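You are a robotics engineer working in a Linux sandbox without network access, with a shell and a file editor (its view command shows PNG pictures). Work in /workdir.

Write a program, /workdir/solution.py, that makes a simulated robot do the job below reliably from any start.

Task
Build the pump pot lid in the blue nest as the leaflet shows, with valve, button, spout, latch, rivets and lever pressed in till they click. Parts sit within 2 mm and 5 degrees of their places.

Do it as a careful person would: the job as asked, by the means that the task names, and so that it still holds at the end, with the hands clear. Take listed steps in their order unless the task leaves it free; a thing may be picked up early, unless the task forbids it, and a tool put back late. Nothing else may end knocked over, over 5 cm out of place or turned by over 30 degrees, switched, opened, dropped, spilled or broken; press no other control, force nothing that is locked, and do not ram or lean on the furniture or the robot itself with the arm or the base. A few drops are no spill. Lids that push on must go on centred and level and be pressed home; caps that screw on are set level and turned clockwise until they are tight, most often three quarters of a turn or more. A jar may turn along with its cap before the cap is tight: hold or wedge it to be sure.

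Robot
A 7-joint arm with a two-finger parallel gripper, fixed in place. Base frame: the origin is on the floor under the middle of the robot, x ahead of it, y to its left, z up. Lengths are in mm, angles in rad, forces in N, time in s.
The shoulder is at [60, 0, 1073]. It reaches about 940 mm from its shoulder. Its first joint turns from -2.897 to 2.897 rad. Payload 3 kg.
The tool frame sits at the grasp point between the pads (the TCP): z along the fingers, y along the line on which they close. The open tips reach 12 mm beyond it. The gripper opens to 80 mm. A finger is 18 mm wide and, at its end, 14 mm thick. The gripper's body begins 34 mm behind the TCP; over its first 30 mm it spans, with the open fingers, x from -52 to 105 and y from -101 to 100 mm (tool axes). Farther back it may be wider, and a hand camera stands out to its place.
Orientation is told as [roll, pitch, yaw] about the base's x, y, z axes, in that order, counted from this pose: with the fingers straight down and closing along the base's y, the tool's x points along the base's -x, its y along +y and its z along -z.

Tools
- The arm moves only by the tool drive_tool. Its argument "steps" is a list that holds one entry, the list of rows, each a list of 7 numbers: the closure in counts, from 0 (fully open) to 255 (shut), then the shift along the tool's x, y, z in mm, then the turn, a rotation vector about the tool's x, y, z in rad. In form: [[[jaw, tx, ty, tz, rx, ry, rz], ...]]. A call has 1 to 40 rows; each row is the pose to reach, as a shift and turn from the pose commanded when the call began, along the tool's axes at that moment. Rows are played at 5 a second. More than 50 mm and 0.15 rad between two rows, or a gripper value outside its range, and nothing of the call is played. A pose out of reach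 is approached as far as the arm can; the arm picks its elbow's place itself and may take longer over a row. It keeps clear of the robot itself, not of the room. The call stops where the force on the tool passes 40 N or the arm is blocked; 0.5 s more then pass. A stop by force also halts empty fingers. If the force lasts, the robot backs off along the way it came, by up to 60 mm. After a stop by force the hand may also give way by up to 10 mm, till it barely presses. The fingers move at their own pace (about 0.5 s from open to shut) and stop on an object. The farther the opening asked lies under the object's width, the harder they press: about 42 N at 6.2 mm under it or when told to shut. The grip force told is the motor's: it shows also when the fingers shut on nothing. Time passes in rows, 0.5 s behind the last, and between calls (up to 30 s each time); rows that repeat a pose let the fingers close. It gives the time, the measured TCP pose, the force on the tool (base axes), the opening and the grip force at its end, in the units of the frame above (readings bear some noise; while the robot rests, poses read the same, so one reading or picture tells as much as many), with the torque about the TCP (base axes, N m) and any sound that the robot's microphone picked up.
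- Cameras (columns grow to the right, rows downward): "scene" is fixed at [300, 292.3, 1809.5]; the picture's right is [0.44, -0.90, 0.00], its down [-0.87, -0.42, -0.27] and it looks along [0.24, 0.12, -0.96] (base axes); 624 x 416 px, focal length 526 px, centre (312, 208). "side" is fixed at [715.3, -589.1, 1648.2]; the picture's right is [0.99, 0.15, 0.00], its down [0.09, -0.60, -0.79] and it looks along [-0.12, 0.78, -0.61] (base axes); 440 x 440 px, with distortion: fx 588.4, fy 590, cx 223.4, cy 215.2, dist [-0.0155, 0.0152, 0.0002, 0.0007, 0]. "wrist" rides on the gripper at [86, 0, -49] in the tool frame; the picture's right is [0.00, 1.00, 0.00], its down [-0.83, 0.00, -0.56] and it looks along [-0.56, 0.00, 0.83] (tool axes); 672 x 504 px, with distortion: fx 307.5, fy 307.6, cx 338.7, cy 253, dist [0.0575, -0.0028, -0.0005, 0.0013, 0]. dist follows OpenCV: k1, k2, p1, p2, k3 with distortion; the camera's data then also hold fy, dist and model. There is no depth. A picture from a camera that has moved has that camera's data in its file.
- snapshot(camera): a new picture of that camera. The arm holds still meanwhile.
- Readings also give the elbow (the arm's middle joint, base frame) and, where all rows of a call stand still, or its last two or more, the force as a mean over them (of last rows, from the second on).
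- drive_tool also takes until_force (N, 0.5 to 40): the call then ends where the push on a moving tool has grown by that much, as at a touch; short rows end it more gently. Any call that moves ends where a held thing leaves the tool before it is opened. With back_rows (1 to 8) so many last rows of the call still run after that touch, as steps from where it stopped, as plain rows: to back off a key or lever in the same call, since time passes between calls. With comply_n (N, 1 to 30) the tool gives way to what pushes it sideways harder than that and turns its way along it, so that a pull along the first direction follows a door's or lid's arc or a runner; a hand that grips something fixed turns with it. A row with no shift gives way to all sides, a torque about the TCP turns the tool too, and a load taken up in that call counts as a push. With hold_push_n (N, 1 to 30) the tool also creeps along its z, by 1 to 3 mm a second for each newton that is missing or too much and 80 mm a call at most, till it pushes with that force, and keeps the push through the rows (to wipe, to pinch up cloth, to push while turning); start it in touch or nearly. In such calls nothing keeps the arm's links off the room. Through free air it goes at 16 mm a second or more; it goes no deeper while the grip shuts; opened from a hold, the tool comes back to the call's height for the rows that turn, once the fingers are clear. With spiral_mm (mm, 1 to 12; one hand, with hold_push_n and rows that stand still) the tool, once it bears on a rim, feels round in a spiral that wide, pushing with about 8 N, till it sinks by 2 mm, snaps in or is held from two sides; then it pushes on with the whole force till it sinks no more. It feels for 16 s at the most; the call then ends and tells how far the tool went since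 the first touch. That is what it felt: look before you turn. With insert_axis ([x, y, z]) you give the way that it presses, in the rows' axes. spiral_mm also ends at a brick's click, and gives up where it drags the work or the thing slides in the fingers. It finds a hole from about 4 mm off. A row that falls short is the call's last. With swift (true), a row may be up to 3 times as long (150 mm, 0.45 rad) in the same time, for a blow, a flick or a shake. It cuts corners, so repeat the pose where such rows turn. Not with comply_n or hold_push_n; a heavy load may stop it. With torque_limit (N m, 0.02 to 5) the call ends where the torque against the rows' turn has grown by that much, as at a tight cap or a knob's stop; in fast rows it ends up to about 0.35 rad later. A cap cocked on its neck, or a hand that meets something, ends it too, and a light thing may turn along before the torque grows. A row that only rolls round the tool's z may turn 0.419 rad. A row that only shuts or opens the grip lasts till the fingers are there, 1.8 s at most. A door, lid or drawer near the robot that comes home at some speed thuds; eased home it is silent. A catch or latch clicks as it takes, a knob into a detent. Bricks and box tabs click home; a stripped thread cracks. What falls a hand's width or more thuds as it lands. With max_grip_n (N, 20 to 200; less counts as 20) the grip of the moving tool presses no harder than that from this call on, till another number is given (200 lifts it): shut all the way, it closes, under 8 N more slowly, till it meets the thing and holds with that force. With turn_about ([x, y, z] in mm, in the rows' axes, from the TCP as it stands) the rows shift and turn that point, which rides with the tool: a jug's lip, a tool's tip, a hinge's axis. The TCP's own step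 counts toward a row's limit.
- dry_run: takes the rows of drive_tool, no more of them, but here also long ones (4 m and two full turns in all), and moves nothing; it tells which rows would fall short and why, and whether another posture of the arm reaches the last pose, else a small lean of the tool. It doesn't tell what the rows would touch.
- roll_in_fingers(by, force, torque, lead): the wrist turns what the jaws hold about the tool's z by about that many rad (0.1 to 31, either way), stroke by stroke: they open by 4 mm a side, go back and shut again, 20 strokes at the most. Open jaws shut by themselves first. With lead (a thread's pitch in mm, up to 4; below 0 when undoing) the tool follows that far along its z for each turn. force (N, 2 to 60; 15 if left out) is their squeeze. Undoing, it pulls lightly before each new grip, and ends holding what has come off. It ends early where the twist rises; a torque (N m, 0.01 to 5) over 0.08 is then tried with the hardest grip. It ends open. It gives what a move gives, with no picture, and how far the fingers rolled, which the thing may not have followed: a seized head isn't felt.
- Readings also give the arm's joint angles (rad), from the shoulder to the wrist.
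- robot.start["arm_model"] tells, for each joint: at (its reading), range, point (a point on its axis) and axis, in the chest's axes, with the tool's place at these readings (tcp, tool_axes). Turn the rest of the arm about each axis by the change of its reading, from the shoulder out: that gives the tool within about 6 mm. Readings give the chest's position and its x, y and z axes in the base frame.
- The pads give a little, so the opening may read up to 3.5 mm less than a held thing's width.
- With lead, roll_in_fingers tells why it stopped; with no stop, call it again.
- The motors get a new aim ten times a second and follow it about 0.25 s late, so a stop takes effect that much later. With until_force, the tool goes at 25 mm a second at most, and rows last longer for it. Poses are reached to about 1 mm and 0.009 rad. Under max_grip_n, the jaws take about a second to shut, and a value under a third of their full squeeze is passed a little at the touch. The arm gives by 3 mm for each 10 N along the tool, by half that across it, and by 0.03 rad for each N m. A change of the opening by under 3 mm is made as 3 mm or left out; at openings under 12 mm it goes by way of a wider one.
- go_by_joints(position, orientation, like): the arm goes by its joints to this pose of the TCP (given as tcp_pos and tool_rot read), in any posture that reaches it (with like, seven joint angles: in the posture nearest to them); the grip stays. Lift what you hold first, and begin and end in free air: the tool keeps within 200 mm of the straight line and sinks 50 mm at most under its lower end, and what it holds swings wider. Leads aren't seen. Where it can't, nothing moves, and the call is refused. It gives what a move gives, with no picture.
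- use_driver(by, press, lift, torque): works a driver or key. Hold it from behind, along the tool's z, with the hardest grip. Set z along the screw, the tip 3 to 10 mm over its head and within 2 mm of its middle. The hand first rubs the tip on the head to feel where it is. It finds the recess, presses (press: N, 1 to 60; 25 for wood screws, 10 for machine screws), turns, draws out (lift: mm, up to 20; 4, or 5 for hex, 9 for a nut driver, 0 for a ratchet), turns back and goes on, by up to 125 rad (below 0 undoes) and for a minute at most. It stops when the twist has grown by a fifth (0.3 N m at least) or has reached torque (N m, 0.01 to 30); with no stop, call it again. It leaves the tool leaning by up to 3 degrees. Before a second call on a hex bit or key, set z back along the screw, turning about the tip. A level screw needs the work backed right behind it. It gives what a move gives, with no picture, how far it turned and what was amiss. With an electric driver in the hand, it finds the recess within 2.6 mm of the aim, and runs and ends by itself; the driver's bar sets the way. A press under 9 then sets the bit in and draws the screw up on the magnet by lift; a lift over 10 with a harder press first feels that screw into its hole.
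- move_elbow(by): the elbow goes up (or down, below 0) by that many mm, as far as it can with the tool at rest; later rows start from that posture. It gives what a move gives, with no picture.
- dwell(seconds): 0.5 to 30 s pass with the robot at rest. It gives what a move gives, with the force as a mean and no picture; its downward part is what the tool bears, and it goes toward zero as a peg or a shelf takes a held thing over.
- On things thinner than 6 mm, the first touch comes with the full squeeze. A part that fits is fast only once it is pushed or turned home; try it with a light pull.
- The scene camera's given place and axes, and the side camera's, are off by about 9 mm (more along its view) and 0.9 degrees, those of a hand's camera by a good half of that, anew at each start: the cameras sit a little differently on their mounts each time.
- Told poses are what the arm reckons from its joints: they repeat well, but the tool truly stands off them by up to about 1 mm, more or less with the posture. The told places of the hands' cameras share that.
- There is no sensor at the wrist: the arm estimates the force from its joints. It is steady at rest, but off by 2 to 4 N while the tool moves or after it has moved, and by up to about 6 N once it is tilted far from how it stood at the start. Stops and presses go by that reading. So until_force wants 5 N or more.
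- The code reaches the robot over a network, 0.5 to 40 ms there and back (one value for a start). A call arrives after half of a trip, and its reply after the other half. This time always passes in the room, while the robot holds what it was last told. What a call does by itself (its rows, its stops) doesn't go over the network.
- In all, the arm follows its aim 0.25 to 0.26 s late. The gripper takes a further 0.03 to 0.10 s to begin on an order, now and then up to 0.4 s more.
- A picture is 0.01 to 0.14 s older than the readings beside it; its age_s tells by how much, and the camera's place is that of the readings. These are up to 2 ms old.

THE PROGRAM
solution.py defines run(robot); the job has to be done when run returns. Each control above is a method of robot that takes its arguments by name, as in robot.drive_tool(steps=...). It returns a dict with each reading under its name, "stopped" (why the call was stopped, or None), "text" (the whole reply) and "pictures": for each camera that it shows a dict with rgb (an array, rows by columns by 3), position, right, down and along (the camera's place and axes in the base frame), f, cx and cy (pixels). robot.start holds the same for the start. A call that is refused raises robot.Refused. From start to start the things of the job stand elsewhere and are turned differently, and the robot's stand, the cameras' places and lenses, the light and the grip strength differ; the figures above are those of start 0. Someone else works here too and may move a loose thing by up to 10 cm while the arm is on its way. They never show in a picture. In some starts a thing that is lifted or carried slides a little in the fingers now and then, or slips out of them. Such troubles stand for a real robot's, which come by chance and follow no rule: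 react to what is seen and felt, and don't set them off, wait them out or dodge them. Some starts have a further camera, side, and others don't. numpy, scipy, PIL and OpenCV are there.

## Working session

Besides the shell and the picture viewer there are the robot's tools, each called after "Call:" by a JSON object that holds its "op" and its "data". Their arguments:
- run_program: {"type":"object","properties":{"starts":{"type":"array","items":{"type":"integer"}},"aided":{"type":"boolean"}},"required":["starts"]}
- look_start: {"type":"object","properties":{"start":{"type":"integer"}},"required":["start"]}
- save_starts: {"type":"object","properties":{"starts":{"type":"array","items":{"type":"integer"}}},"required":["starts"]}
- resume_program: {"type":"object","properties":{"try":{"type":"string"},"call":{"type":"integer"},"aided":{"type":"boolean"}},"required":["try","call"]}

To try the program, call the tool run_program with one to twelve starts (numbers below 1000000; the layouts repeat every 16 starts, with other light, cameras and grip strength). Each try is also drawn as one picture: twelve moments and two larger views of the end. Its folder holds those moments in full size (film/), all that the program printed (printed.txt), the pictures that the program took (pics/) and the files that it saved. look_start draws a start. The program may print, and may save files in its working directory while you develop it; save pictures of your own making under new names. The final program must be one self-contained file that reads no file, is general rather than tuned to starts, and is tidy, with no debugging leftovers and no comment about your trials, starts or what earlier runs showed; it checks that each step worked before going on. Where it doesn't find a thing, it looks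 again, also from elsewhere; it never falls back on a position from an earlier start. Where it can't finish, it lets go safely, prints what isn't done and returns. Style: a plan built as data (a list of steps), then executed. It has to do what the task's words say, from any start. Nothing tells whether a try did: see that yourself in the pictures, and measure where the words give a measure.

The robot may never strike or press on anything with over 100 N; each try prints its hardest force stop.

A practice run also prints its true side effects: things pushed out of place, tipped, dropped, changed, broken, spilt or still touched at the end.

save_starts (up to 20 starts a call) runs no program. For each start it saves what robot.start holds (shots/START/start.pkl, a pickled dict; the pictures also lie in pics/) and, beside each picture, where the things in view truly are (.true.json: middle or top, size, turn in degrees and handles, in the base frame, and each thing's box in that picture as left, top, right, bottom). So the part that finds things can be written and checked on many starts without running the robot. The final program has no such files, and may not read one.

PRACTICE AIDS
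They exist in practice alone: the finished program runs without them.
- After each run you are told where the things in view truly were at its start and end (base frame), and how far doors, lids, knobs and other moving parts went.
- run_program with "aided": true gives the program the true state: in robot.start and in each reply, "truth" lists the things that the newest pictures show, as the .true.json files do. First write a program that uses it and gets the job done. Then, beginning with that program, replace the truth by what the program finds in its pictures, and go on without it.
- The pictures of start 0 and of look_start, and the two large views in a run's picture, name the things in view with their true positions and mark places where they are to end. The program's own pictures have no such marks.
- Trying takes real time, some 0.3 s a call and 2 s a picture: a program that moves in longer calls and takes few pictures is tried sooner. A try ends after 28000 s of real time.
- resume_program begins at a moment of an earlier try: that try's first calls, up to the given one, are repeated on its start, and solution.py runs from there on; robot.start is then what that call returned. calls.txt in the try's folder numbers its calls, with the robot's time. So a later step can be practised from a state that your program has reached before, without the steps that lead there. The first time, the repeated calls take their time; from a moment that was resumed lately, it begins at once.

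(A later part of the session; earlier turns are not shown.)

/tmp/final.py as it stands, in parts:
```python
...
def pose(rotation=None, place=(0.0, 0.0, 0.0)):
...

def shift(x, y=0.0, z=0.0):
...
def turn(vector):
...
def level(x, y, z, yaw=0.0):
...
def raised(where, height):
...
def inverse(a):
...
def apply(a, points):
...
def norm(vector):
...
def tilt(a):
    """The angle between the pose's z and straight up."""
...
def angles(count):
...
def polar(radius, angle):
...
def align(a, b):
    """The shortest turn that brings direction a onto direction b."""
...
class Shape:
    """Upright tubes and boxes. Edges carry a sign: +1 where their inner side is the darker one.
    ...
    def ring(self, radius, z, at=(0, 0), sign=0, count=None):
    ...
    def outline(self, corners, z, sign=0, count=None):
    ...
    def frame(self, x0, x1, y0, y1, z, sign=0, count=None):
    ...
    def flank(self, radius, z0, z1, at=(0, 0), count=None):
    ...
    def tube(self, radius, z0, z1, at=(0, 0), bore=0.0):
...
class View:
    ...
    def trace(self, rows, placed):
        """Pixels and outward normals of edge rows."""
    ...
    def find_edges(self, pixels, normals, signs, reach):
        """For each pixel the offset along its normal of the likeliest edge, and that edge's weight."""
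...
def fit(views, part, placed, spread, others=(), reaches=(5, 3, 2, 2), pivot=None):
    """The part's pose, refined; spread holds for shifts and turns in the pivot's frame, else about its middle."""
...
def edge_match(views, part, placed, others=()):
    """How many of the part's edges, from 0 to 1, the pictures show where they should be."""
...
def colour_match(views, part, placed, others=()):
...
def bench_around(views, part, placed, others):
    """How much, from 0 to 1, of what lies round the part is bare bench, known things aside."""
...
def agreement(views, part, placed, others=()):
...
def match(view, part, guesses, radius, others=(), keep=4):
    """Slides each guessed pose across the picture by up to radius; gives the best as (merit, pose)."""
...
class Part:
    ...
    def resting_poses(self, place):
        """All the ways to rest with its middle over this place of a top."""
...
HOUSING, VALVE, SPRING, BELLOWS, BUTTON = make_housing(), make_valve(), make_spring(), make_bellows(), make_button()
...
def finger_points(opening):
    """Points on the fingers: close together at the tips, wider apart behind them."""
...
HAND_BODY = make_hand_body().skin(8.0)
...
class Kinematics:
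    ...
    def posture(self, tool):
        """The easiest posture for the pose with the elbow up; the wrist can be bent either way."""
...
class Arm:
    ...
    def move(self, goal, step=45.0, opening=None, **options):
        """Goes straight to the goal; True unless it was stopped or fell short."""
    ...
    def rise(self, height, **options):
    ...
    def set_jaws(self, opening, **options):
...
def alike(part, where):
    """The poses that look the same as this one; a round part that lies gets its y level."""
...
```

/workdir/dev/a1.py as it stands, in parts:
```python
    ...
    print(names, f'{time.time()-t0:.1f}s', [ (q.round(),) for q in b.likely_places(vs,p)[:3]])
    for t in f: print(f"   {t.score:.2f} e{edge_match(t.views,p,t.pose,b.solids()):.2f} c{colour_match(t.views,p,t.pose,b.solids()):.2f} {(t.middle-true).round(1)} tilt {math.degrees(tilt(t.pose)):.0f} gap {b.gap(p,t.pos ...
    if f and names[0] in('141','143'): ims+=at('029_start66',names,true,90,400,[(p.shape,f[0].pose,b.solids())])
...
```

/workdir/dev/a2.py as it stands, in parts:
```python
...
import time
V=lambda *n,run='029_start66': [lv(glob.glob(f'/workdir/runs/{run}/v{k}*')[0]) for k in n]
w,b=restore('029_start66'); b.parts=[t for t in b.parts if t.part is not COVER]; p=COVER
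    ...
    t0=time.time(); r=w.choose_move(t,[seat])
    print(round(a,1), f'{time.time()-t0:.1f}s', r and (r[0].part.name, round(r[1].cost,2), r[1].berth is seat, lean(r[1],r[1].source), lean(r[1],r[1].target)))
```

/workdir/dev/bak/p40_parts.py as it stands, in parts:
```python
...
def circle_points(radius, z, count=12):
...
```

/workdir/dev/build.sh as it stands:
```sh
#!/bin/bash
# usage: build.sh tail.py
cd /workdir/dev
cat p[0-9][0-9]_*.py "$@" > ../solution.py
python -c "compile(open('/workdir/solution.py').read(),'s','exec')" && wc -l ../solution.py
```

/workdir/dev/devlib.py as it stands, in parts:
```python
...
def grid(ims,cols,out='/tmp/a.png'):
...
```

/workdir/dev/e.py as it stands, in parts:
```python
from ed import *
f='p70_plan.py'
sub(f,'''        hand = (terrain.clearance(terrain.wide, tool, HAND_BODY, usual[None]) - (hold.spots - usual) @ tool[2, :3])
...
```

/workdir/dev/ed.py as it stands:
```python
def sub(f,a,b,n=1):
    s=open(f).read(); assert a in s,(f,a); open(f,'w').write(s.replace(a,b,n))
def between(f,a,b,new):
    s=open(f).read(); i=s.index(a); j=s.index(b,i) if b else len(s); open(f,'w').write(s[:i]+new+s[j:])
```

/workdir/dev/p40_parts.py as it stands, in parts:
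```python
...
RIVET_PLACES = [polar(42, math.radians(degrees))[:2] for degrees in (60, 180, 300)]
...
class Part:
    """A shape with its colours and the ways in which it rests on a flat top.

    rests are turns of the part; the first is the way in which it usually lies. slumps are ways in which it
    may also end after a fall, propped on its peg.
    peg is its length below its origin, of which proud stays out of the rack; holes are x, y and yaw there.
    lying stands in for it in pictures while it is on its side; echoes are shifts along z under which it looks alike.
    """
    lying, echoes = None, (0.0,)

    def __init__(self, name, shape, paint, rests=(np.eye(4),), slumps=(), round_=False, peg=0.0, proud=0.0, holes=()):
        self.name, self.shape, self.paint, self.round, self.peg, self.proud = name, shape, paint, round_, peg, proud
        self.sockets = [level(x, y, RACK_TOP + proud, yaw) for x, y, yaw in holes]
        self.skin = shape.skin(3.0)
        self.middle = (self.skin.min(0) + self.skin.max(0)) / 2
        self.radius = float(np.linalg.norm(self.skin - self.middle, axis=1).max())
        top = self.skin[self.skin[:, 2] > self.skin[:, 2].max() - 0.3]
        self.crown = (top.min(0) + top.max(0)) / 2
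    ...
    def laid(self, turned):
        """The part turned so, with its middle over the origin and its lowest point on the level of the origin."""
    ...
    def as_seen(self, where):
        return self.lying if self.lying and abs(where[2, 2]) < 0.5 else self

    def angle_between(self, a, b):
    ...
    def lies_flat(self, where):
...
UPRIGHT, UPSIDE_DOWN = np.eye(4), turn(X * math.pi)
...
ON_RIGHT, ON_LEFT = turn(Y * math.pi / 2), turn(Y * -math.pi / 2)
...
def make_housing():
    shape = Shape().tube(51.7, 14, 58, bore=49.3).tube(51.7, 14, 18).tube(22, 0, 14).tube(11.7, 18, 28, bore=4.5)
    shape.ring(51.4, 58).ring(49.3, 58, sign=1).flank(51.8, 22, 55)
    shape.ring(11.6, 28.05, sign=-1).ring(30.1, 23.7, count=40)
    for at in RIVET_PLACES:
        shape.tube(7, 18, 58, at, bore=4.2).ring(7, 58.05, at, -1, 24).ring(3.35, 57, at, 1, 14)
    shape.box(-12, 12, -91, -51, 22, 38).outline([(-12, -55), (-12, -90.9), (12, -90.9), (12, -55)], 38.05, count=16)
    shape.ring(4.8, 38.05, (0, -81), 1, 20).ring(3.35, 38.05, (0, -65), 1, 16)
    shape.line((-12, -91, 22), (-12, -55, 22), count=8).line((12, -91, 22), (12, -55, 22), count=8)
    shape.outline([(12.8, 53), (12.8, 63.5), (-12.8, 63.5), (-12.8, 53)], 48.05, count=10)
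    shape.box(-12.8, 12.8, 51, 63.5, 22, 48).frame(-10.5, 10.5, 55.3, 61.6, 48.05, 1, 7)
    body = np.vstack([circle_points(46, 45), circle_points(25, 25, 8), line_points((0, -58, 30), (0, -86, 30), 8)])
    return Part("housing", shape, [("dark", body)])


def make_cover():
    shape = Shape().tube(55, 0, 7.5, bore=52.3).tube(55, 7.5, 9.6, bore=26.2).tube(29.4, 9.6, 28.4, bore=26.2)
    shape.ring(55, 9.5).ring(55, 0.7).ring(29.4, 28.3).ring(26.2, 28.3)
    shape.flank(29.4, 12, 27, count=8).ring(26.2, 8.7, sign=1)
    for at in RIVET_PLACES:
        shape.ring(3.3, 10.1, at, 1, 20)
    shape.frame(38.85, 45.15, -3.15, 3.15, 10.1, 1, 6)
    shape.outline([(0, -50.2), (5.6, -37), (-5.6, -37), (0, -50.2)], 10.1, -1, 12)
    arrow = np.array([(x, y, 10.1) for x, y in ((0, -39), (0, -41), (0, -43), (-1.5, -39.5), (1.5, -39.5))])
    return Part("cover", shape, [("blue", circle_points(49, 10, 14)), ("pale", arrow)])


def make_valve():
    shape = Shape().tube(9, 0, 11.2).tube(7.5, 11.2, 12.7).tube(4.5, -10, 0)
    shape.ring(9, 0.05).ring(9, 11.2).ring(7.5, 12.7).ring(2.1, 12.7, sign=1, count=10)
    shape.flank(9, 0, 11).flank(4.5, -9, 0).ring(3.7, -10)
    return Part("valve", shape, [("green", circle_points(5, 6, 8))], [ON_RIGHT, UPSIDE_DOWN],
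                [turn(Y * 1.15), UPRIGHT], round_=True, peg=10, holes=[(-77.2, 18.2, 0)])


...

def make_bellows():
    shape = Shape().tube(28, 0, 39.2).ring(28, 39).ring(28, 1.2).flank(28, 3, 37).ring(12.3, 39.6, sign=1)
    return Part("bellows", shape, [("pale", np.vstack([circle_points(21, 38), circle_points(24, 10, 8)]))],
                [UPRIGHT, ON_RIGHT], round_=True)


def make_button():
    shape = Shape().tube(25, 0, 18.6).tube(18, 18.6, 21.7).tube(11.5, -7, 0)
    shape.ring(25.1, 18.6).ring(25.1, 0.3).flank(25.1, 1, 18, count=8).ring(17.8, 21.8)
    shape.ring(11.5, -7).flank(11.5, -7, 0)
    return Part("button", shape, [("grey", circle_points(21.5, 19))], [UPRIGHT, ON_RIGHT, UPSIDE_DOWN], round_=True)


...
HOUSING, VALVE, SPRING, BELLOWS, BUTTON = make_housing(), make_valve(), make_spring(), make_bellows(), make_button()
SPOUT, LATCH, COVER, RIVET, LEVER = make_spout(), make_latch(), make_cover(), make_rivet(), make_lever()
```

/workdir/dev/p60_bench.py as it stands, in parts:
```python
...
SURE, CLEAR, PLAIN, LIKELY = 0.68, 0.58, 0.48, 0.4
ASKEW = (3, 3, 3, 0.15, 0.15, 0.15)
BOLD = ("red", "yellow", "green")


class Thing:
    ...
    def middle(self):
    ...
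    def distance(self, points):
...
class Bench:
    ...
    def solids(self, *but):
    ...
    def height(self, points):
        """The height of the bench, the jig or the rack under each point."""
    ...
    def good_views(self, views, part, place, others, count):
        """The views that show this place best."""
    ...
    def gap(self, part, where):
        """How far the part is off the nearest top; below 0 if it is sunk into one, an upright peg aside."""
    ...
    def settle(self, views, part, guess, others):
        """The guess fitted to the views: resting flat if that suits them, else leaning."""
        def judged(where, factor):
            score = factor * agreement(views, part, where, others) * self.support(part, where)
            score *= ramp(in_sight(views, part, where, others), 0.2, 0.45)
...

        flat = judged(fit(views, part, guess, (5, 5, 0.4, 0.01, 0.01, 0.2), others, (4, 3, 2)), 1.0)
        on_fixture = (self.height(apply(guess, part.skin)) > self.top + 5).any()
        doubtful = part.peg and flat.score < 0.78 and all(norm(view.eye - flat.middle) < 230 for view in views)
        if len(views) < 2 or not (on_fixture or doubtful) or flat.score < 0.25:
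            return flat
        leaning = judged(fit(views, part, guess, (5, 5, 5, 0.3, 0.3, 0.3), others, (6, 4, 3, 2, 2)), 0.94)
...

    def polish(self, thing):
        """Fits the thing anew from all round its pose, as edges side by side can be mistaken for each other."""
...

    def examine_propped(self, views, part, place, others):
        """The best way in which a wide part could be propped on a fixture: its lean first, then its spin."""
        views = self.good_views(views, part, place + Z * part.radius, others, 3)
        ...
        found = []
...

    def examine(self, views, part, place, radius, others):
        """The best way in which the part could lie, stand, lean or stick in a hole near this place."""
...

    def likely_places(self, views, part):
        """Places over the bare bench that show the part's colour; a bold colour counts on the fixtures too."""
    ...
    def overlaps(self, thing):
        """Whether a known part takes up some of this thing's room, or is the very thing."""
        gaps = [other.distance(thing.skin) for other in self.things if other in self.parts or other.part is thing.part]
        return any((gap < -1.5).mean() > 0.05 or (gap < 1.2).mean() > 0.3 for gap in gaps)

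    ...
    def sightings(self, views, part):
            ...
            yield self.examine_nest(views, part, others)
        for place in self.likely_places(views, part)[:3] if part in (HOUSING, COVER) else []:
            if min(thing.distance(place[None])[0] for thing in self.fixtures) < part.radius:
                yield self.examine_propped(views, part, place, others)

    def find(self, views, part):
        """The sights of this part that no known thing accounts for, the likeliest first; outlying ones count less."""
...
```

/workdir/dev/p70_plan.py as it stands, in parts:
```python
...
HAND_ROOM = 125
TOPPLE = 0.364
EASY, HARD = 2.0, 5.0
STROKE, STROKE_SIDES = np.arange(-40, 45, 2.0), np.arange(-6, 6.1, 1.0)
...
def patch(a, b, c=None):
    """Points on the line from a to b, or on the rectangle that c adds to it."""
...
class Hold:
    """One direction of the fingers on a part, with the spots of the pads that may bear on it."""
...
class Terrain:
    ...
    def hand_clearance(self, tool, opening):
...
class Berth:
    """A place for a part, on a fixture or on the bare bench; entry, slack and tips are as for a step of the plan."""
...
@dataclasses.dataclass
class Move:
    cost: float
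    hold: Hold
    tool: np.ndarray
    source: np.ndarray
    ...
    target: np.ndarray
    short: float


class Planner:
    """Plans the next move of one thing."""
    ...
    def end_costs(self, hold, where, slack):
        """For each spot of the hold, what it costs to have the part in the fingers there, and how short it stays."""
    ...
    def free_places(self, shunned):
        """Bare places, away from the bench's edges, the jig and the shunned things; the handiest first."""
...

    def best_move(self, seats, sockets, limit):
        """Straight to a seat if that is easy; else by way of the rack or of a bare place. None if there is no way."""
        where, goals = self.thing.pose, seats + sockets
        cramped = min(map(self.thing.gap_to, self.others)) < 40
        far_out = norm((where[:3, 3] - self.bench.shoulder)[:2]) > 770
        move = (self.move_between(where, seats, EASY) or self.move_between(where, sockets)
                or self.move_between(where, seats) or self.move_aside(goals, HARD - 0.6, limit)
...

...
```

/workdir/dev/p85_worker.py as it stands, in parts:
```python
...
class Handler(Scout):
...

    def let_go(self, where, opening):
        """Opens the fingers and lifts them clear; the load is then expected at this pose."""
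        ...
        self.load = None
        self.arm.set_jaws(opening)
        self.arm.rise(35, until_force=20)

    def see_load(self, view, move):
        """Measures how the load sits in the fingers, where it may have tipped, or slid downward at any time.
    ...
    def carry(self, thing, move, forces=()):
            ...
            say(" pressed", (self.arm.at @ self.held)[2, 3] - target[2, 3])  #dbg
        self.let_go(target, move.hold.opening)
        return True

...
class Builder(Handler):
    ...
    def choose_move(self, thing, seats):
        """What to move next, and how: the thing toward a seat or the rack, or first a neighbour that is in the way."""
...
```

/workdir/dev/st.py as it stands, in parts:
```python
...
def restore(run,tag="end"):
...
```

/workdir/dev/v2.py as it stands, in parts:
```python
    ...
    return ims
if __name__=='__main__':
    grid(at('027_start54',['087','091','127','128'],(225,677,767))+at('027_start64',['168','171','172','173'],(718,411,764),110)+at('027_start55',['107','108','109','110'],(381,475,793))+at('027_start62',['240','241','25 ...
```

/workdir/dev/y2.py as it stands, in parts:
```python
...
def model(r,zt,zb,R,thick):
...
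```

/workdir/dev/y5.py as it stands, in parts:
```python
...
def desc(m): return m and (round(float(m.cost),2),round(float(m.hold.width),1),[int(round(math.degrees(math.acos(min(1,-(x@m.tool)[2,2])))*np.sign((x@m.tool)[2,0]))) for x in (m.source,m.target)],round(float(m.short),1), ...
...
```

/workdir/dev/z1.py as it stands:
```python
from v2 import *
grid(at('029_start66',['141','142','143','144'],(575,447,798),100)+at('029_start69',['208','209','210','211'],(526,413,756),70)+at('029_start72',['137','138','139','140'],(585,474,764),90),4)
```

View /tmp/a.png

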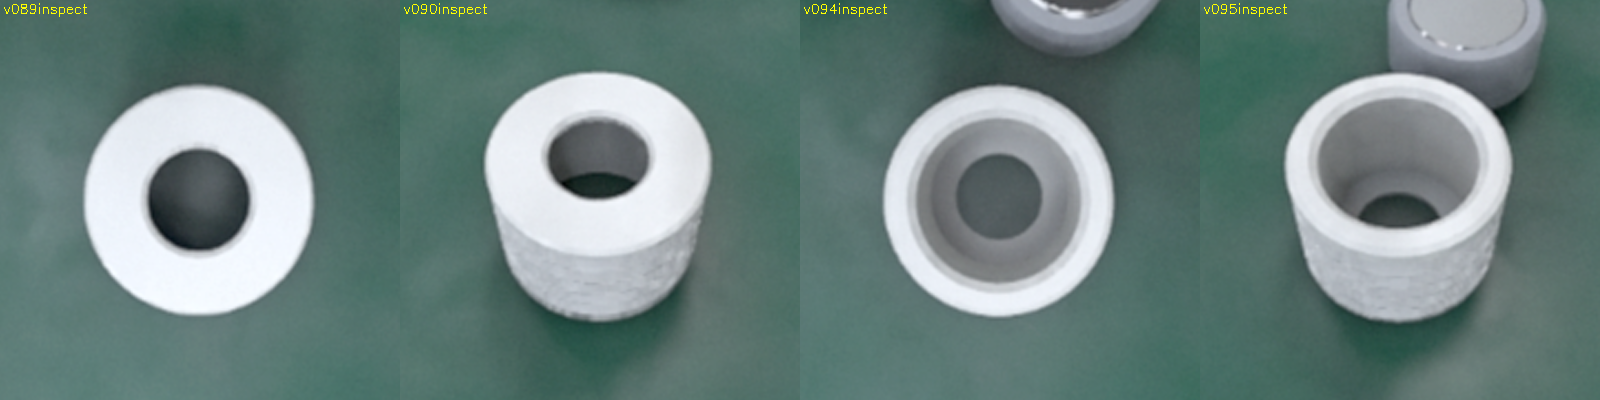

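```bash
cd /workdir/dev; export OMP_NUM_THREADS=1; python - <<'E'
from ed import *
f='p40_parts.py'
sub(f,'''    lying stands in for it in pictures while it is on its side; echoes are shifts along z under which it looks alike.
    """
    lying, echoes = None, (0.0,)
''','''    lying and upturned stand in for it in pictures while it is so; echoes are shifts along z under which it looks alike.
    """
    lying, upturned, echoes = None, None, (0.0,)
''')
sub(f,'''        return self.lying if self.lying and abs(where[2, 2]) < 0.5 else self
''','''        return (self if where[2, 2] > 0.5 else self.lying if where[2, 2] > -0.5 else self.upturned) or self
''')
sub(f,'''    for at in RIVET_PLACES:
        shape.ring(3.3, 10.1, at, 1, 20)
    shape.frame(38.85, 45.15, -3.15, 3.15, 10.1, 1, 6)
''','''    for z in (7.4, 10.1):
        for at in RIVET_PLACES:
            shape.ring(3.3, z, at, 1, 20)
        shape.frame(38.85, 45.15, -3.15, 3.15, z, 1, 6)
''')
sub(f,'''    return Part("cover", shape, [("blue", circle_points(49, 10, 14)), ("pale", arrow)])
''','''    cover = Part("cover", shape, [("blue", circle_points(49, 10, 14)), ("pale", arrow)], [UPRIGHT, UPSIDE_DOWN])
    cover.upturned = Part("cover", shape, cover.paint[:1])
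    return cover
''')
sub(f,'''    shape = Shape().tube(28, 0, 39.2).ring(28, 39).ring(28, 1.2).flank(28, 3, 37).ring(12.3, 39.6, sign=1)
''','''    shape = Shape().tube(28, 0, 39.2).ring(28, 39).ring(28, 1.2).flank(28, 3, 37)
    shape.ring(12.3, 39.6, sign=1, count=80).ring(20.2, -0.05, sign=1, count=80)
''')
sub(f,'''circle_points(24, 10, 8)]))],
                [UPRIGHT, ON_RIGHT], round_=True)''','''circle_points(24, 10, 8)]))],
                [UPRIGHT, ON_RIGHT, UPSIDE_DOWN], round_=True)''')
f='p60_bench.py'
sub(f,'''could be propped on a fixture: its lean''','''could be propped on something: its lean''')
sub(f,'''for thing in self.fixtures) < part.radius:''','''for thing in self.things) < part.radius + 20:''')
E
./build.sh; cat > a3.py <<'E'
from v2 import *
import time
def test(run,p,true,groups):
    V=lambda *n: [lv(glob.glob(f'/workdir/runs/{run}/v{k}*')[0]) for k in n]
    w,b=restore(run); b.parts=[t for t in b.parts if t.part is not p]; true=np.array(true); ims=[]
    for names in groups:
        vs=V(*names); t0=time.time(); f=b.find(vs,p); print(run,p.name,names, f'{time.time()-t0:.1f}s')
        for t in f: print(f"   {t.score:.2f} e{edge_match(t.views,p,t.pose,b.solids()):.2f} c{colour_match(t.views,p,t.pose,b.solids()):.2f} {(t.middle-true).round(1)} tilt {math.degrees(tilt(t.pose)):.0f} gap {b.gap(p,t.pose):.1f} y {t.pose[:3,1].round(2)}")
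        if f and not ims: ims+=at(run,names[:2],true,p.radius*1.4,400,[(p.shape,f[0].pose,b.solids())])
    return ims
if __name__=='__main__':
    ims=test('031_start74',BELLOWS,(265,657,770),[('094','095'),('092','093')])
    ims+=test('031_start78',HOUSING,(306,645,786),[('089','090'),('091','092'),('093','094','095','096')])
    ims+=test('031_start79',COVER,(320,564,764),[('155','156'),('157','158'),('159','160','161','162')])
    ims+=test('029_start72',COVER,(585,474,764),[('137','138'),('139','140','141','142')])
    grid(ims,4)
E
python a3.py
```

```text
2534 ../solution.py
031_start74 bellows ('094', '095') 1.7s
   0.54 e0.58 c0.93 [ 1.2  1.3 -0.9] tilt 0 gap -0.2 y [0. 1. 0.]
031_start74 bellows ('092', '093') 3.8s
   0.57 e0.63 c0.89 [ 1.5  1.4 -0.8] tilt 1 gap -0.4 y [-0.  1.  0.]
031_start78 housing ('089', '090') 12.6s
031_start78 housing ('091', '092') 12.5s
031_start78 housing ('093', '094', '095', '096') 12.7s
031_start79 cover ('155', '156') 5.8s
   0.44 e0.45 c0.97 [-1.3  1.1  0.9] tilt 180 gap 0.4 y [-1.   -0.02  0.  ]
031_start79 cover ('157', '158') 10.8s
   0.50 e0.50 c1.00 [-1.1  0.7  0.7] tilt 180 gap 0.2 y [ 0.51 -0.86 -0.01]
031_start79 cover ('159', '160', '161', '162') 6.2s
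   0.47 e0.49 c0.97 [-1.2  0.7  0.8] tilt 180 gap 0.4 y [ 0.51 -0.86  0.  ]
029_start72 cover ('137', '138') 5.0s
   0.53 e0.53 c1.00 [ 0.1 -0.4  1.2] tilt 180 gap 0.1 y [-0.2  -0.98 -0.  ]
029_start72 cover ('139', '140', '141', '142') 2.6s
   0.54 e0.54 c1.00 [-0.4 -0.   1.3] tilt 180 gap 0.2 y [0.95 0.32 0.  ]
```

View /tmp/a.png

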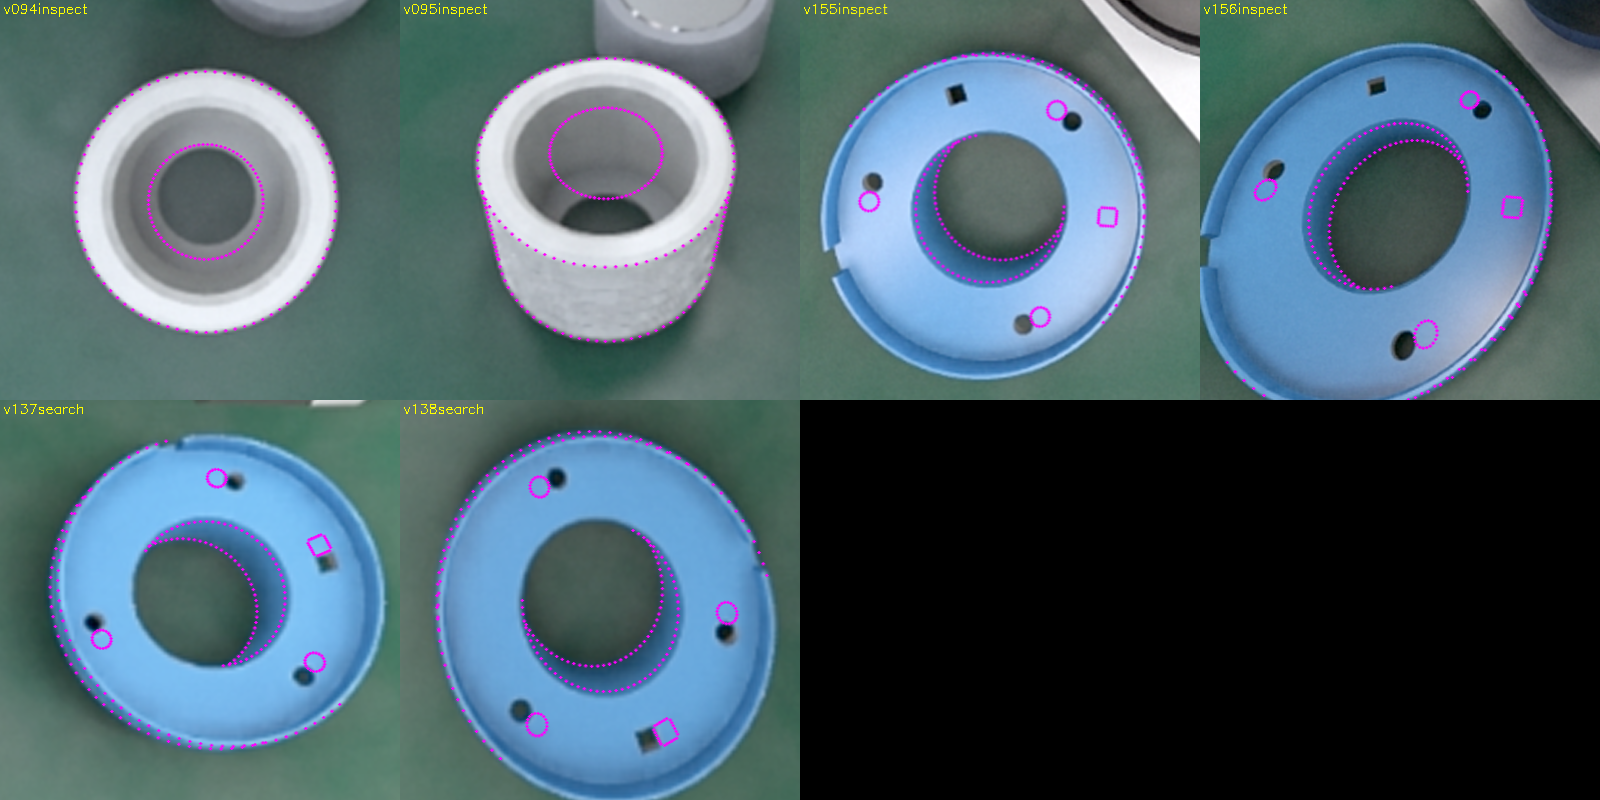

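```bash
cd /workdir/dev; export OMP_NUM_THREADS=1; cat > a4.py <<'E'
from v2 import *
V=lambda run,*n: [lv(glob.glob(f'/workdir/runs/{run}/v{k}*')[0]) for k in n]
def radial(vs,w,r,z):
    # offsets (mm) of nearest edges from a ring
    sh=Shape().ring(r,z,count=48); out=[]
    for v in vs:
        px,n=v.trace(sh.edges,w); off,wt=v.find_edges(px,n,sh.edges[:,6],3); s=norm(v.eye-w[:3,3])/v.focal[0]
        out.append((round(float(np.median(off)*s),1),round(float((wt*np.exp(-.5*(off/.9)**2)).mean()),2)))
    return out
w,b=restore('031_start74'); vs=V('031_start74','094','095'); p=BELLOWS
g=level(266,658,b.top)@p.rests[2]; t=b.settle(vs,p,g,[]); print(t.score,edge_match(vs,p,t.pose),colour_match(vs,p,t.pose),t.middle)
for r,z in((28,1.2),(28,0),(28,39),(20.2,0),(20.2,2),(20.2,4),(22.4,0),(12.3,39)): print(r,z,radial(vs,t.pose,r,z))
print([(round(float(m),2),round(x[2,2])) for m,x in match(vs[0],p,p.resting_poses((266,658,b.top)),20)])
ims=at('031_start74',['094','095'],t.middle,45,400,[(p.shape,t.pose,[])])
for run,names,c in (('031_start79',('155','156','157','158'),(319,565)),('029_start72',('137','138','140'),(585,474))):
    w,b=restore(run); vs=V(run,*names); p=COVER
    x=fit(vs,p,level(*c,b.top)@p.rests[1],(5,5,.1,.001,.001,.01)); x=max((x@turn(Z*a) for a in angles(120)),key=lambda q:edge_match(vs,p,q))
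    hs=Shape().tube(1,0,1)
    for a_ in RIVET_PLACES: hs.ring(3.3,7.4,a_,1,20)
    hs.frame(38.85,45.15,-3.15,3.15,7.4,1,6); hp=Part('h',hs,[]); 
    x=max((x@turn(Z*a) for a in angles(120)),key=lambda q:edge_match(vs,hp,q)); y=fit(vs,hp,x,(3,3,3,.001,.001,.1)); print('holes z',(inverse(x)@y)[:3,3].round(1),edge_match(vs,hp,y)); x=x@pose((inverse(x)@y)[:3,:3],(inverse(x)@y)[:3,3]*(1,1,0))
    for r,z in((55,0),(55,-1),(55,1),(55,9.5),(52.3,0),(52.8,0),(52.3,7.5),(52.8,7.5),(26.2,7.5),(26.2,6.5),(26.2,28.3)): print(r,z,radial(vs,x,r,z))
    ims+=at(run,names[:3],apply(x,p.middle),70,400,[(p.shape,x,[])])
grid(ims,4)
E
python a4.py
```

```text
0.3173836701889468 0.4395857587108272 0.7220062613487244 [265.94184351 658.48787983 769.24374917]
28 1.2 [(-0.3, 0.84), (-0.2, 0.88)]
28 0 [(-0.1, 0.96), (-0.0, 0.69)]
28 39 [(1.0, 0.3), (-0.0, 0.54)]
20.2 0 [(0.1, 0.96), (0.3, 0.36)]
20.2 2 [(-0.2, 0.91), (-0.1, 0.98)]
20.2 4 [(-0.4, 0.71), (-0.3, 0.34)]
22.4 0 [(-0.0, 0.84), (-0.0, 0.63)]
12.3 39 [(-0.5, 0.61), (-0.6, 0.14)]
[(0.74, 1), (0.64, -1), (0.35, 0), (0.34, 0)]
holes z [-0.1  0.   0.9] 0.2257592650214307
55 0 [(-0.1, 0.95), (-0.1, 0.88), (-0.2, 0.78), (-0.2, 0.87)]
55 -1 [(0.2, 0.79), (0.2, 0.88), (-0.1, 0.7), (-0.1, 0.82)]
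55 1 [(-0.4, 0.81), (-0.4, 0.63), (-0.5, 0.76), (-0.6, 0.79)]
55 9.5 [(0.9, 0.42), (0.4, 0.47), (-0.4, 0.57), (0.0, 0.63)]
52.3 0 [(-1.2, 0.33), (-0.9, 0.32), (-1.1, 0.44), (-1.0, 0.47)]
52.8 0 [(-0.7, 0.52), (-0.7, 0.44), (-0.9, 0.5), (-0.6, 0.51)]
52.3 7.5 [(-0.7, 0.51), (-0.7, 0.42), (-0.4, 0.59), (-0.6, 0.61)]
52.8 7.5 [(-0.2, 0.68), (-0.3, 0.68), (-0.3, 0.52), (-0.1, 0.69)]
26.2 7.5 [(-1.5, 0.14), (-1.3, 0.27), (-1.1, 0.43), (-1.2, 0.44)]
26.2 6.5 [(-1.3, 0.19), (-1.2, 0.21), (-1.0, 0.5), (-1.1, 0.5)]
26.2 28.3 [(-0.3, 0.54), (-0.3, 0.53), (0.1, 0.58), (-0.1, 0.52)]
holes z [ 0.2  0.1 -0.3] 0.2655253541083509
55 0 [(-0.2, 0.91), (-0.2, 0.89), (-0.6, 0.76)]
55 -1 [(-0.1, 0.78), (0.1, 0.76), (-0.2, 0.71)]
55 1 [(-0.4, 0.89), (-0.3, 0.91), (-0.7, 0.72)]
55 9.5 [(0.0, 0.65), (-0.1, 0.48), (0.2, 0.58)]
52.3 0 [(-2.7, 0.29), (-0.8, 0.5), (-1.4, 0.34)]
52.8 0 [(-2.3, 0.31), (-2.6, 0.4), (-2.3, 0.24)]
52.3 7.5 [(-0.4, 0.63), (-1.6, 0.5), (-2.1, 0.37)]
52.8 7.5 [(-0.0, 0.64), (-1.2, 0.49), (-1.7, 0.43)]
26.2 7.5 [(-1.0, 0.68), (-1.2, 0.55), (-1.1, 0.57)]
26.2 6.5 [(-0.9, 0.72), (-1.0, 0.6), (-1.0, 0.61)]
26.2 28.3 [(-0.1, 0.51), (-0.0, 0.56), (-0.4, 0.52)]
```

View /tmp/a.png

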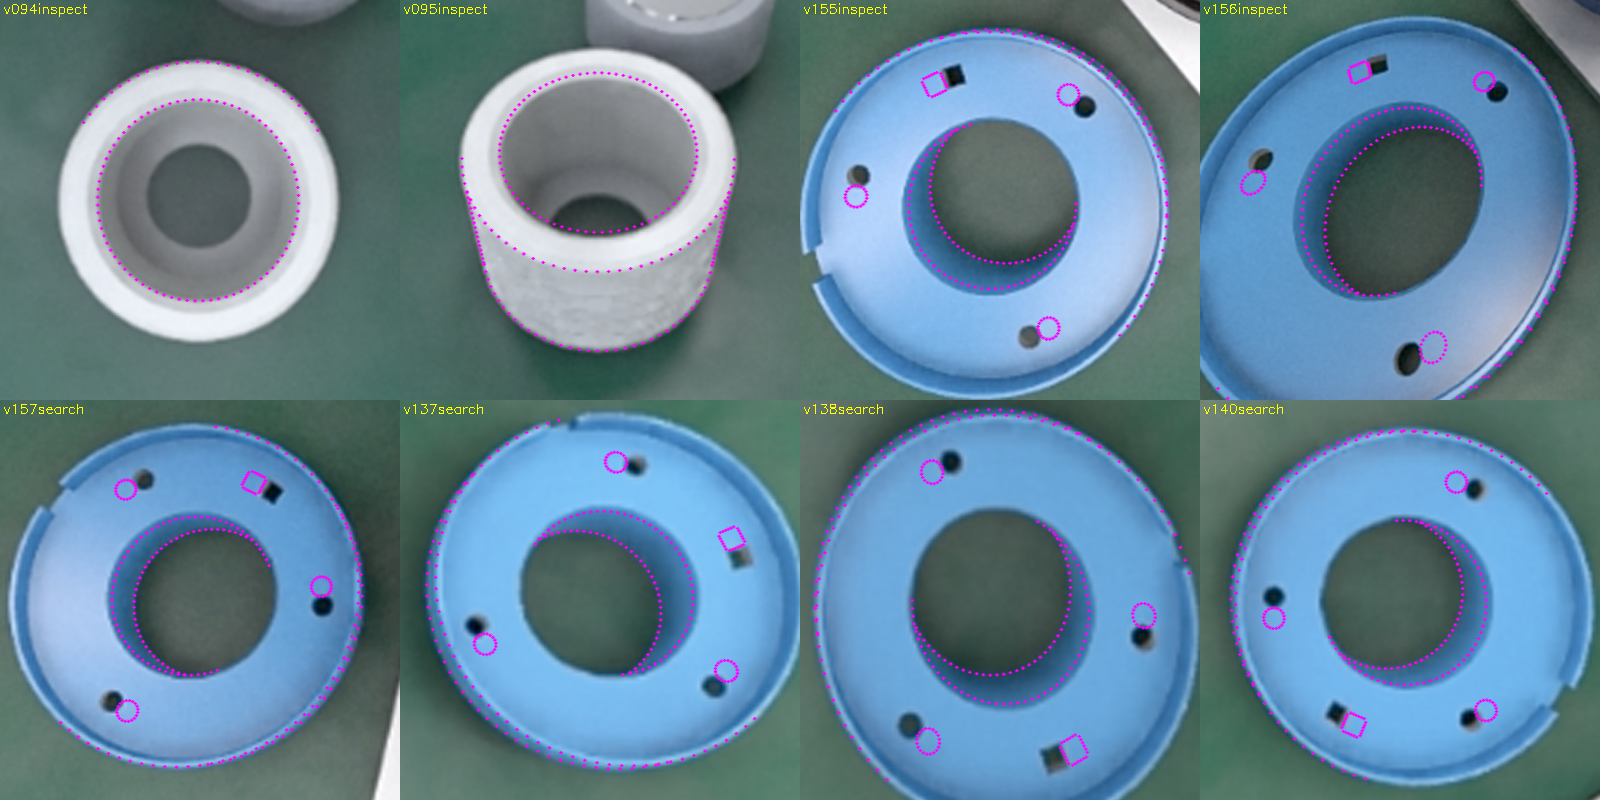

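```bash
cd /workdir/dev; export OMP_NUM_THREADS=1; python - <<'E'
from ed import *
f='p40_parts.py'
s=open(f).read()
a=s.index('def make_cover():'); b=s.index('def make_valve():')
s=s[:a]+'''def cover_shape(z, sign):
    """The cover with the holes in one of its faces; seen from below, an edge's sign is the other way round."""
    shape = Shape().tube(55, 0, 7.5, bore=52.3).tube(55, 7.5, 9.6, bore=26.2).tube(29.4, 9.6, 28.4, bore=26.2)
    for at in RIVET_PLACES:
        shape.ring(3.3, z, at, sign, 20)
    return shape.frame(38.85, 45.15, -3.15, 3.15, z, sign, 6).ring(55, 9.5).ring(26.2, 28.3)


def make_cover():
    shape = cover_shape(10.1, 1).ring(55, 0.7).ring(29.4, 28.3).flank(29.4, 12, 27, count=8).ring(26.2, 8.7, sign=1)
    shape.outline([(0, -50.2), (5.6, -37), (-5.6, -37), (0, -50.2)], 10.1, -1, 12)
    arrow = np.array([(x, y, 10.1) for x, y in ((0, -39), (0, -41), (0, -43), (-1.5, -39.5), (1.5, -39.5))])
    cover = Part("cover", shape, [("blue", circle_points(49, 10, 14)), ("pale", arrow)])
    cover.upturned = Part("cover", cover_shape(7.4, -1).ring(55, 0).ring(27.3, 7.4, sign=-1), cover.paint[:1])
    return cover


'''+s[b:]
a=s.index('def make_bellows():'); b=s.index('def make_button():')
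s=s[:a]+'''def make_bellows():
    shape = Shape().tube(28, 2, 39.2).tube(26, 0, 2, bore=22.3).ring(28, 39).ring(28, 1.2).flank(28, 3, 37)
    shape.ring(12.3, 39.6, sign=1, count=70).ring(20.2, 1.9, sign=-1, count=70)
    body = np.vstack([circle_points(21, 38), circle_points(24, 10, 8)])
    bellows = Part("bellows", shape, [("pale", body)], [UPRIGHT, ON_RIGHT, UPSIDE_DOWN], round_=True)
    bellows.upturned = Part("bellows", shape, [("pale", circle_points(25, 0))])
    return bellows


'''+s[b:]
open(f,'w').write(s)
f='p60_bench.py'
s=open(f).read()
a=s.index('    def examine_propped('); b=s.index('    def examine(self')
s=s[:a]+'''    def examine_tumbled(self, views, part, place, others):
        """The best way in which a wide part could be propped up or upturned here: its lean first, then its spin."""
        views = self.good_views(views, part, place + Z * part.radius, others, 3)
        guesses = [shift(place + Z * height) @ turn(polar(lean, yaw)) @ shift(-part.middle) for height in (50, 30, 75)
                   for lean in (0.2, 0.5, 0.8, 1.1) for yaw in angles(12)] + [shift(place) @ part.laid(UPSIDE_DOWN)]
        found = []
        for _, guess in match(views[0], part, guesses, part.radius, others) if views else []:
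            where = fit(views, part, guess, 5 * np.array(ASKEW), others, (9, 7, 5, 3, 2))
            if not part.lies_flat(where):
                spins = [where @ turn(Z * yaw) for yaw in angles(90)]
                where = max(spins, key=lambda spun: agreement(views, part, spun, others))
                found.append(self.settle(views, part, fit(views, part, where, ASKEW, others), others))
        return max(found, key=lambda thing: thing.score, default=None)

'''+s[b:]
open(f,'w').write(s)
sub(f,'''        for place in self.likely_places(views, part)[:3] if part in (HOUSING, COVER) else []:
            if min(thing.distance(place[None])[0] for thing in self.things) < part.radius + 20:
                yield self.examine_propped(views, part, place, others)
''','''        for place in self.likely_places(views, part)[:3] if part in (HOUSING, COVER) else []:
            yield self.examine_tumbled(views, part, place, others)
''')
E
./build.sh; python a3.py
```

```text
2537 ../solution.py
031_start74 bellows ('094', '095') 0.3s
   0.96 e0.96 c1.00 [ 1.1  1.4 -0.2] tilt 180 gap 0.5 y [-0. -1. -0.]
031_start74 bellows ('092', '093') 0.2s
   0.93 e0.93 c1.00 [ 0.6  2.  -0.7] tilt 180 gap -0.1 y [-0. -1. -0.]
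031_start78 housing ('089', '090') 16.7s
031_start78 housing ('091', '092') 16.8s
031_start78 housing ('093', '094', '095', '096') 15.4s
031_start79 cover ('155', '156') 5.2s
   0.86 e0.88 c0.98 [-1.3  1.1  0.9] tilt 180 gap 0.4 y [ 0.38 -0.93 -0.01]
031_start79 cover ('157', '158') 7.2s
   0.91 e0.91 c1.00 [-0.9  0.6  1.5] tilt 180 gap 1.1 y [ 0.38 -0.93 -0.  ]
031_start79 cover ('159', '160', '161', '162') 5.8s
   0.85 e0.89 c0.96 [-1.4  0.8  1.2] tilt 180 gap 0.7 y [ 0.38 -0.93  0.  ]
029_start72 cover ('137', '138') 5.1s
   0.90 e0.90 c1.00 [ 0.1 -0.4  1. ] tilt 180 gap -0.0 y [-0.35 -0.94 -0.  ]
029_start72 cover ('139', '140', '141', '142') 5.4s
   0.87 e0.87 c1.00 [-0.4 -0.   1.2] tilt 180 gap 0.1 y [-0.35 -0.94 -0.  ]
```

```bash
cd /workdir/dev; export OMP_NUM_THREADS=1; cat > a5.py <<'E'
from v2 import *
run='031_start78'; V=lambda *n: [lv(glob.glob(f'/workdir/runs/{run}/v{k}*')[0]) for k in n]
w,b=restore(run); p=HOUSING; b.parts=[t for t in b.parts if t.part is not p]; true=np.array((306,645,786.)); ims=[]
print([(t.part.name,t.middle.round()) for t in b.parts if t.part in(BELLOWS,BUTTON)])
for names in (('089','090'),('091','092')):
    vs=V(*names); others=b.solids()
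    for place in b.likely_places(vs,p)[:3]:
        t=b.examine_tumbled(vs,p,place,others); print(place.round(), t and (round(t.score,2),(t.middle-true).round(),round(math.degrees(tilt(t.pose))),round(edge_match(vs,p,t.pose,others),2),round(colour_match(vs,p,t.pose,others),2),round(b.gap(p,t.pose),1),b.overlaps(t),round(bench_around(vs,p,t.pose,others),2)))
        if t and len(ims)<(2 if names[0]=='089' else 4): ims+=at(run,names,true,100,400,[(p.shape,t.pose,[])])
grid(ims,4)
E
python a5.py
```

```text
[('button', array([368., 730., 764.])), ('bellows', array([277., 631., 769.]))]
[328. 661. 750.] (np.float64(0.7), array([-1.,  1.,  0.]), 15, 0.82, 0.85, -0.7, True, 0.95)
[238. 692. 750.] (np.float64(0.15), array([-11.,   5.,  -6.]), 158, 0.41, 0.74, -11.5, True, 0.52)
[344. 568. 750.] (np.float64(0.12), array([  6.,  17., -13.]), 63, 0.24, 1.0, -49.1, True, 0.71)
[330. 660. 750.] (np.float64(0.15), array([ 19.,  23., -28.]), 64, 0.3, 1.0, -61.9, False, 0.57)
[236. 644. 750.] (np.float64(0.13), array([ 18.,   0., -13.]), 60, 0.25, 1.0, -48.0, True, 0.82)
[270. 734. 750.] (np.float64(0.12), array([ 8., 20.,  6.]), 71, 0.25, 0.99, -31.9, False, 0.52)
```

```bash
cd /workdir/dev; export OMP_NUM_THREADS=1; python - <<'E'
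from ed import *
f='p60_bench.py'
sub(f,'''BOLD = ("red", "yellow", "green")
''','''BOLD = ("red", "yellow", "green")
WIDE = (HOUSING, COVER)
''')
sub(f,'''if part in (HOUSING, COVER) else []:''','''if part in WIDE else []:''')
sub(f,'''        """Whether a known part takes up some of this thing's room, or is the very thing."""
        gaps = [other.distance(thing.skin) for other in self.things if other in self.parts or other.part is thing.part]
''','''        """Whether a known part is this very thing, or takes up the room of one that is too small to push it aside."""
        gaps = [other.distance(thing.skin) for other in self.things
                if other.part is thing.part or other in self.parts and thing.part not in WIDE]
''')
sub(f,'''        on_fixture = (self.height(apply(guess, part.skin)) > self.top + 5).any()
        doubtful = part.peg and flat.score < 0.78 and all(norm(view.eye - flat.middle) < 230 for view in views)
        if len(views) < 2 or not (on_fixture or doubtful) or flat.score < 0.25:
''','''        propped = (self.height(apply(guess, part.skin)) > self.top + 5).any() or part in WIDE and flat.score < PLAIN
        doubtful = part.peg and flat.score < 0.78 and all(norm(view.eye - flat.middle) < 230 for view in views)
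        if len(views) < 2 or not (propped or doubtful) or flat.score < (0.15 if part in WIDE else 0.25):
''')
E
./build.sh; cat > a6.py <<'E'
from a3 import *
test('031_start78',HOUSING,(306,645,786),[('089','090'),('091','092'),('093','094','095','096'),('097','098','099','100')])
test('029_start66',COVER,(575,447,798),[('141','142'),('143','144'),('145','146','147','148')])
E
python a6.py
```

```text
2539 ../solution.py
031_start78 housing ('089', '090') 9.4s
   0.70 e0.82 c0.85 [-1.   0.7  0.2] tilt 15 gap -0.7 y [ 0.94  0.23 -0.25]
   0.42 e0.55 c0.82 [15.5 17.3 -5.8] tilt 13 gap -1.0 y [-0.24 -0.96  0.14]
031_start78 housing ('091', '092') 0.5s
   0.76 e0.82 c0.99 [-1.   0.5 -0.3] tilt 15 gap -1.2 y [ 0.94  0.23 -0.25]
031_start78 housing ('093', '094', '095', '096') 1.0s
   0.76 e0.82 c0.99 [-0.9  0.6 -0.5] tilt 14 gap -1.2 y [ 0.94  0.24 -0.24]
031_start78 housing ('097', '098', '099', '100') 7.2s
   0.71 e0.73 c0.97 [-1.3  1.  -0.1] tilt 15 gap -0.9 y [ 0.94  0.23 -0.25]
029_start66 cover ('141', '142') 9.5s
   0.71 e0.72 c0.98 [0.3 0.2 0.8] tilt 42 gap -0.2 y [0.65 0.68 0.35]
029_start66 cover ('143', '144') 8.9s
   0.75 e0.77 c0.97 [0.3 0.4 0.3] tilt 43 gap -0.2 y [0.65 0.68 0.35]
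029_start66 cover ('145', '146', '147', '148') 8.5s
   0.79 e0.81 c0.98 [0.  0.9 0.7] tilt 44 gap -0.0 y [0.65 0.67 0.36]
```

```bash
cd /workdir/dev; export OMP_NUM_THREADS=1; python - <<'E'
from ed import *
f='p70_plan.py'
sub(f,'''TOPPLE = 0.364
''','''TOPPLE, OVERTURN, DRAW_BACK = 0.364, 2.0, 55.0
''')
sub(f,'''class Move:
    cost: float''','''class Move:
    """The part is let go short of the target by so much, and the fingers draw back by so much before they rise."""
    cost: float''')
sub(f,'''    short: float

''','''    short: float
    back: float = 0.0

''')
sub(f,'''    def best_move(self, seats, sockets, limit):''','''    def turn_over(self):
        """A move that pinches the upturned cover's skirt and lets it go on its rim, leaning so as to fall upright."""
        source, places, moves = self.thing.pose, self.free_places(()), []
        for out, way, side, lean in itertools.product(circle_points(1, 0, 6), (-1, 1), (-1, 1), (0.7, 1.05)):
            approach, down = (apply(turn(out * way * angle), Z) for angle in (lean, OVERTURN))
            hold = Hold(side * out, approach, 2.7, patch(53.7 * out + Z, 53.7 * out + 2 * Z), 0.0, 4.5)
            depths = apply(hold.tool, finger_points(hold.width))[:, 2].max() - hold.spots @ hold.tool[2, :3]
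            taking = np.where(depths < 6.5, hold.costs + self.end_costs(hold, source, 0.0)[0], np.inf)
            for place, yaw in itertools.product(places, angles(12)) if taking.min() < np.inf else ():
                berth = Berth(level(*place, yaw) @ self.part.laid(align(-down, Z)), slack=15.0)
                giving, short = self.end_costs(hold, berth.pose, berth.slack)
                spot = np.argmin(taking + giving)
                tool = hold.tool @ shift(-hold.spots[spot])
                drawn_back = raised(berth.pose, short[spot]) @ tool @ shift(0, 0, -DRAW_BACK)
                if giving[spot] + taking[spot] < np.inf and self.terrain.hand_clearance(drawn_back, hold.opening) > 8:
                    moves.append(Move(giving[spot] + taking[spot], hold, tool, source, berth, berth.pose, short[spot],
                                      DRAW_BACK))
        return min(moves, key=lambda move: move.cost, default=None)

    def best_move(self, seats, sockets, limit):''')
sub(f,'''        where, goals = self.thing.pose, seats + sockets
''','''        where, goals = self.thing.pose, seats + sockets
        if self.part is COVER and where[2, 2] < 0:
            return self.turn_over()
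''')
f='p85_worker.py'
sub(f,'''    def let_go(self, where, opening):''','''    def let_go(self, where, opening, back=0.0):''')
sub(f,'''        self.arm.set_jaws(opening)
        self.arm.rise(35, until_force=20)''','''        self.arm.set_jaws(opening)
        if back:
            self.arm.move(self.arm.aim @ shift(0, 0, -back), step=20.0)
        self.arm.rise(35, until_force=20)''')
sub(f,'''        self.let_go(target, move.hold.opening)''','''        self.let_go(target, move.hold.opening, move.back)''')
E
./build.sh; cat > a7.py <<'E'
from v2 import *
from y5 import desc
import time
for run,names in (('031_start79',('155','156')),('029_start72',('137','138'))):
    V=lambda *n: [lv(glob.glob(f'/workdir/runs/{run}/v{k}*')[0]) for k in n]
    w,b=restore(run); b.parts=[t for t in b.parts if t.part is not COVER]; p=COVER
    t=b.find(V(*names),p)[0]; b.polish(t); b.parts.append(t); print(t.middle,tilt(t.pose))
    base=next(x for x in b.fixtures if x.part is HOUSING); seat=Berth(base.pose@shift(0,0,50.8),base,24)
    pose0=t.pose
    for a in (0,.3,.6,.9):
        t.pose=pose0@turn(Z*a); t0=time.time(); r=w.choose_move(t,[seat]); m=r and r[1]
        print(f'{time.time()-t0:.1f}s', r and r[0].part.name, desc(m), m and (apply(inverse(m.tool),m.hold.tool[:3,3]).round(1), m.target[:3,3].round(), round(float(apply(m.tool,finger_points(3))[:,2].max()),1), round(float(COVER.shape.distance(apply(m.tool,HAND_BODY)).min()),1), round(float(COVER.shape.distance(apply(m.tool,finger_points(m.hold.opening))).min()),1), round(float(COVER.shape.distance(apply(m.tool,finger_points(m.hold.width))).min()),1), w.arm.model.posture(m.source@m.tool).joints.round(1), w.arm.model.posture(m.target@m.tool).joints.round(1)))
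E
python a7.py
```

```text
2564 ../solution.py
[318.67722809 565.07330916 764.88350597] 3.1354789386387827
3.1s cover (0.88, 2.7, [-40, 74], 0.0, None, 0.42) (array([6., 0., 9.]), array([215., 575., 800.]), 5.7, 21.9, 1.8, -0.3, array([ 1.2,  1.2,  0. ,  0.9,  0.2,  1.7, -2.9]), array([ 1.6,  0.7,  0. ,  2. , -1.9,  1.1, -0.4]))
3.5s cover (0.66, 2.7, [-40, 74], 0.0, None, 0.42) (array([6., 0., 9.]), array([215., 575., 800.]), 5.7, 21.9, 1.8, -0.3, array([ 1.2,  0.6,  0. ,  2.1,  2.1,  0.3, -2.5]), array([ 1.5,  0.6,  0. ,  2.3, -2.1,  1.2, -0.2]))
3.6s cover (0.57, 2.7, [-40, 74], 0.0, None, 0.42) (array([6., 0., 9.]), array([215., 575., 800.]), 5.7, 21.9, 1.8, -0.3, array([ 1.3,  1.1,  0. ,  1.1, -0.1,  1.7, -3.2]), array([ 1.6,  0.7,  0. ,  2. , -1.9,  1.1, -0.4]))
2.2s cover (0.75, 2.7, [-40, 74], 0.0, None, 0.42) (array([6., 0., 9.]), array([215., 575., 800.]), 5.7, 21.9, 1.8, -0.3, array([ 1.2,  1.1,  0. ,  1. ,  0.1,  1.7, -3. ]), array([ 1.6,  0.7,  0. ,  2. , -1.9,  1.1, -0.4]))
[585.00718827 473.65826566 765.28666286] 3.1401324584088672
3.0s cover (0.58, 2.7, [-40, 74], 0.0, None, 0.42) (array([6., 0., 9.]), array([181., 609., 801.]), 5.7, 21.9, 1.8, -0.3, array([ 0.6,  0.8,  0. ,  1.7,  0.9,  1. , -2.3]), array([ 1.6,  0.6,  0. ,  2.2, -2. ,  1.2, -0.3]))
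3.3s cover (0.59, 2.7, [-40, 74], 0.0, None, 0.42) (array([6., 0., 9.]), array([181., 609., 801.]), 5.7, 21.9, 1.8, -0.3, array([ 0.6,  1. ,  0. ,  1.3,  0.9,  0.9, -2. ]), array([ 1.7,  0.8,  0. ,  1.9, -1.8,  1.1, -0.5]))
2.9s cover (0.57, 2.7, [-40, 74], 0.0, None, 0.42) (array([6., 0., 9.]), array([181., 609., 801.]), 5.7, 21.9, 1.8, -0.3, array([ 0.5,  1. ,  0. ,  1.3,  0.6,  1.3, -2.4]), array([ 1.6,  0.6,  0. ,  2.2, -2. ,  1.2, -0.3]))
2.7s cover (0.58, 2.7, [-40, 74], 0.0, None, 0.42) (array([6., 0., 9.]), array([181., 609., 801.]), 5.7, 21.9, 1.8, -0.3, array([ 0.6,  0.9,  0. ,  1.6,  0.8,  1.1, -2.3]), array([ 1.6,  0.6,  0. ,  2.2, -2. ,  1.2, -0.3]))
```

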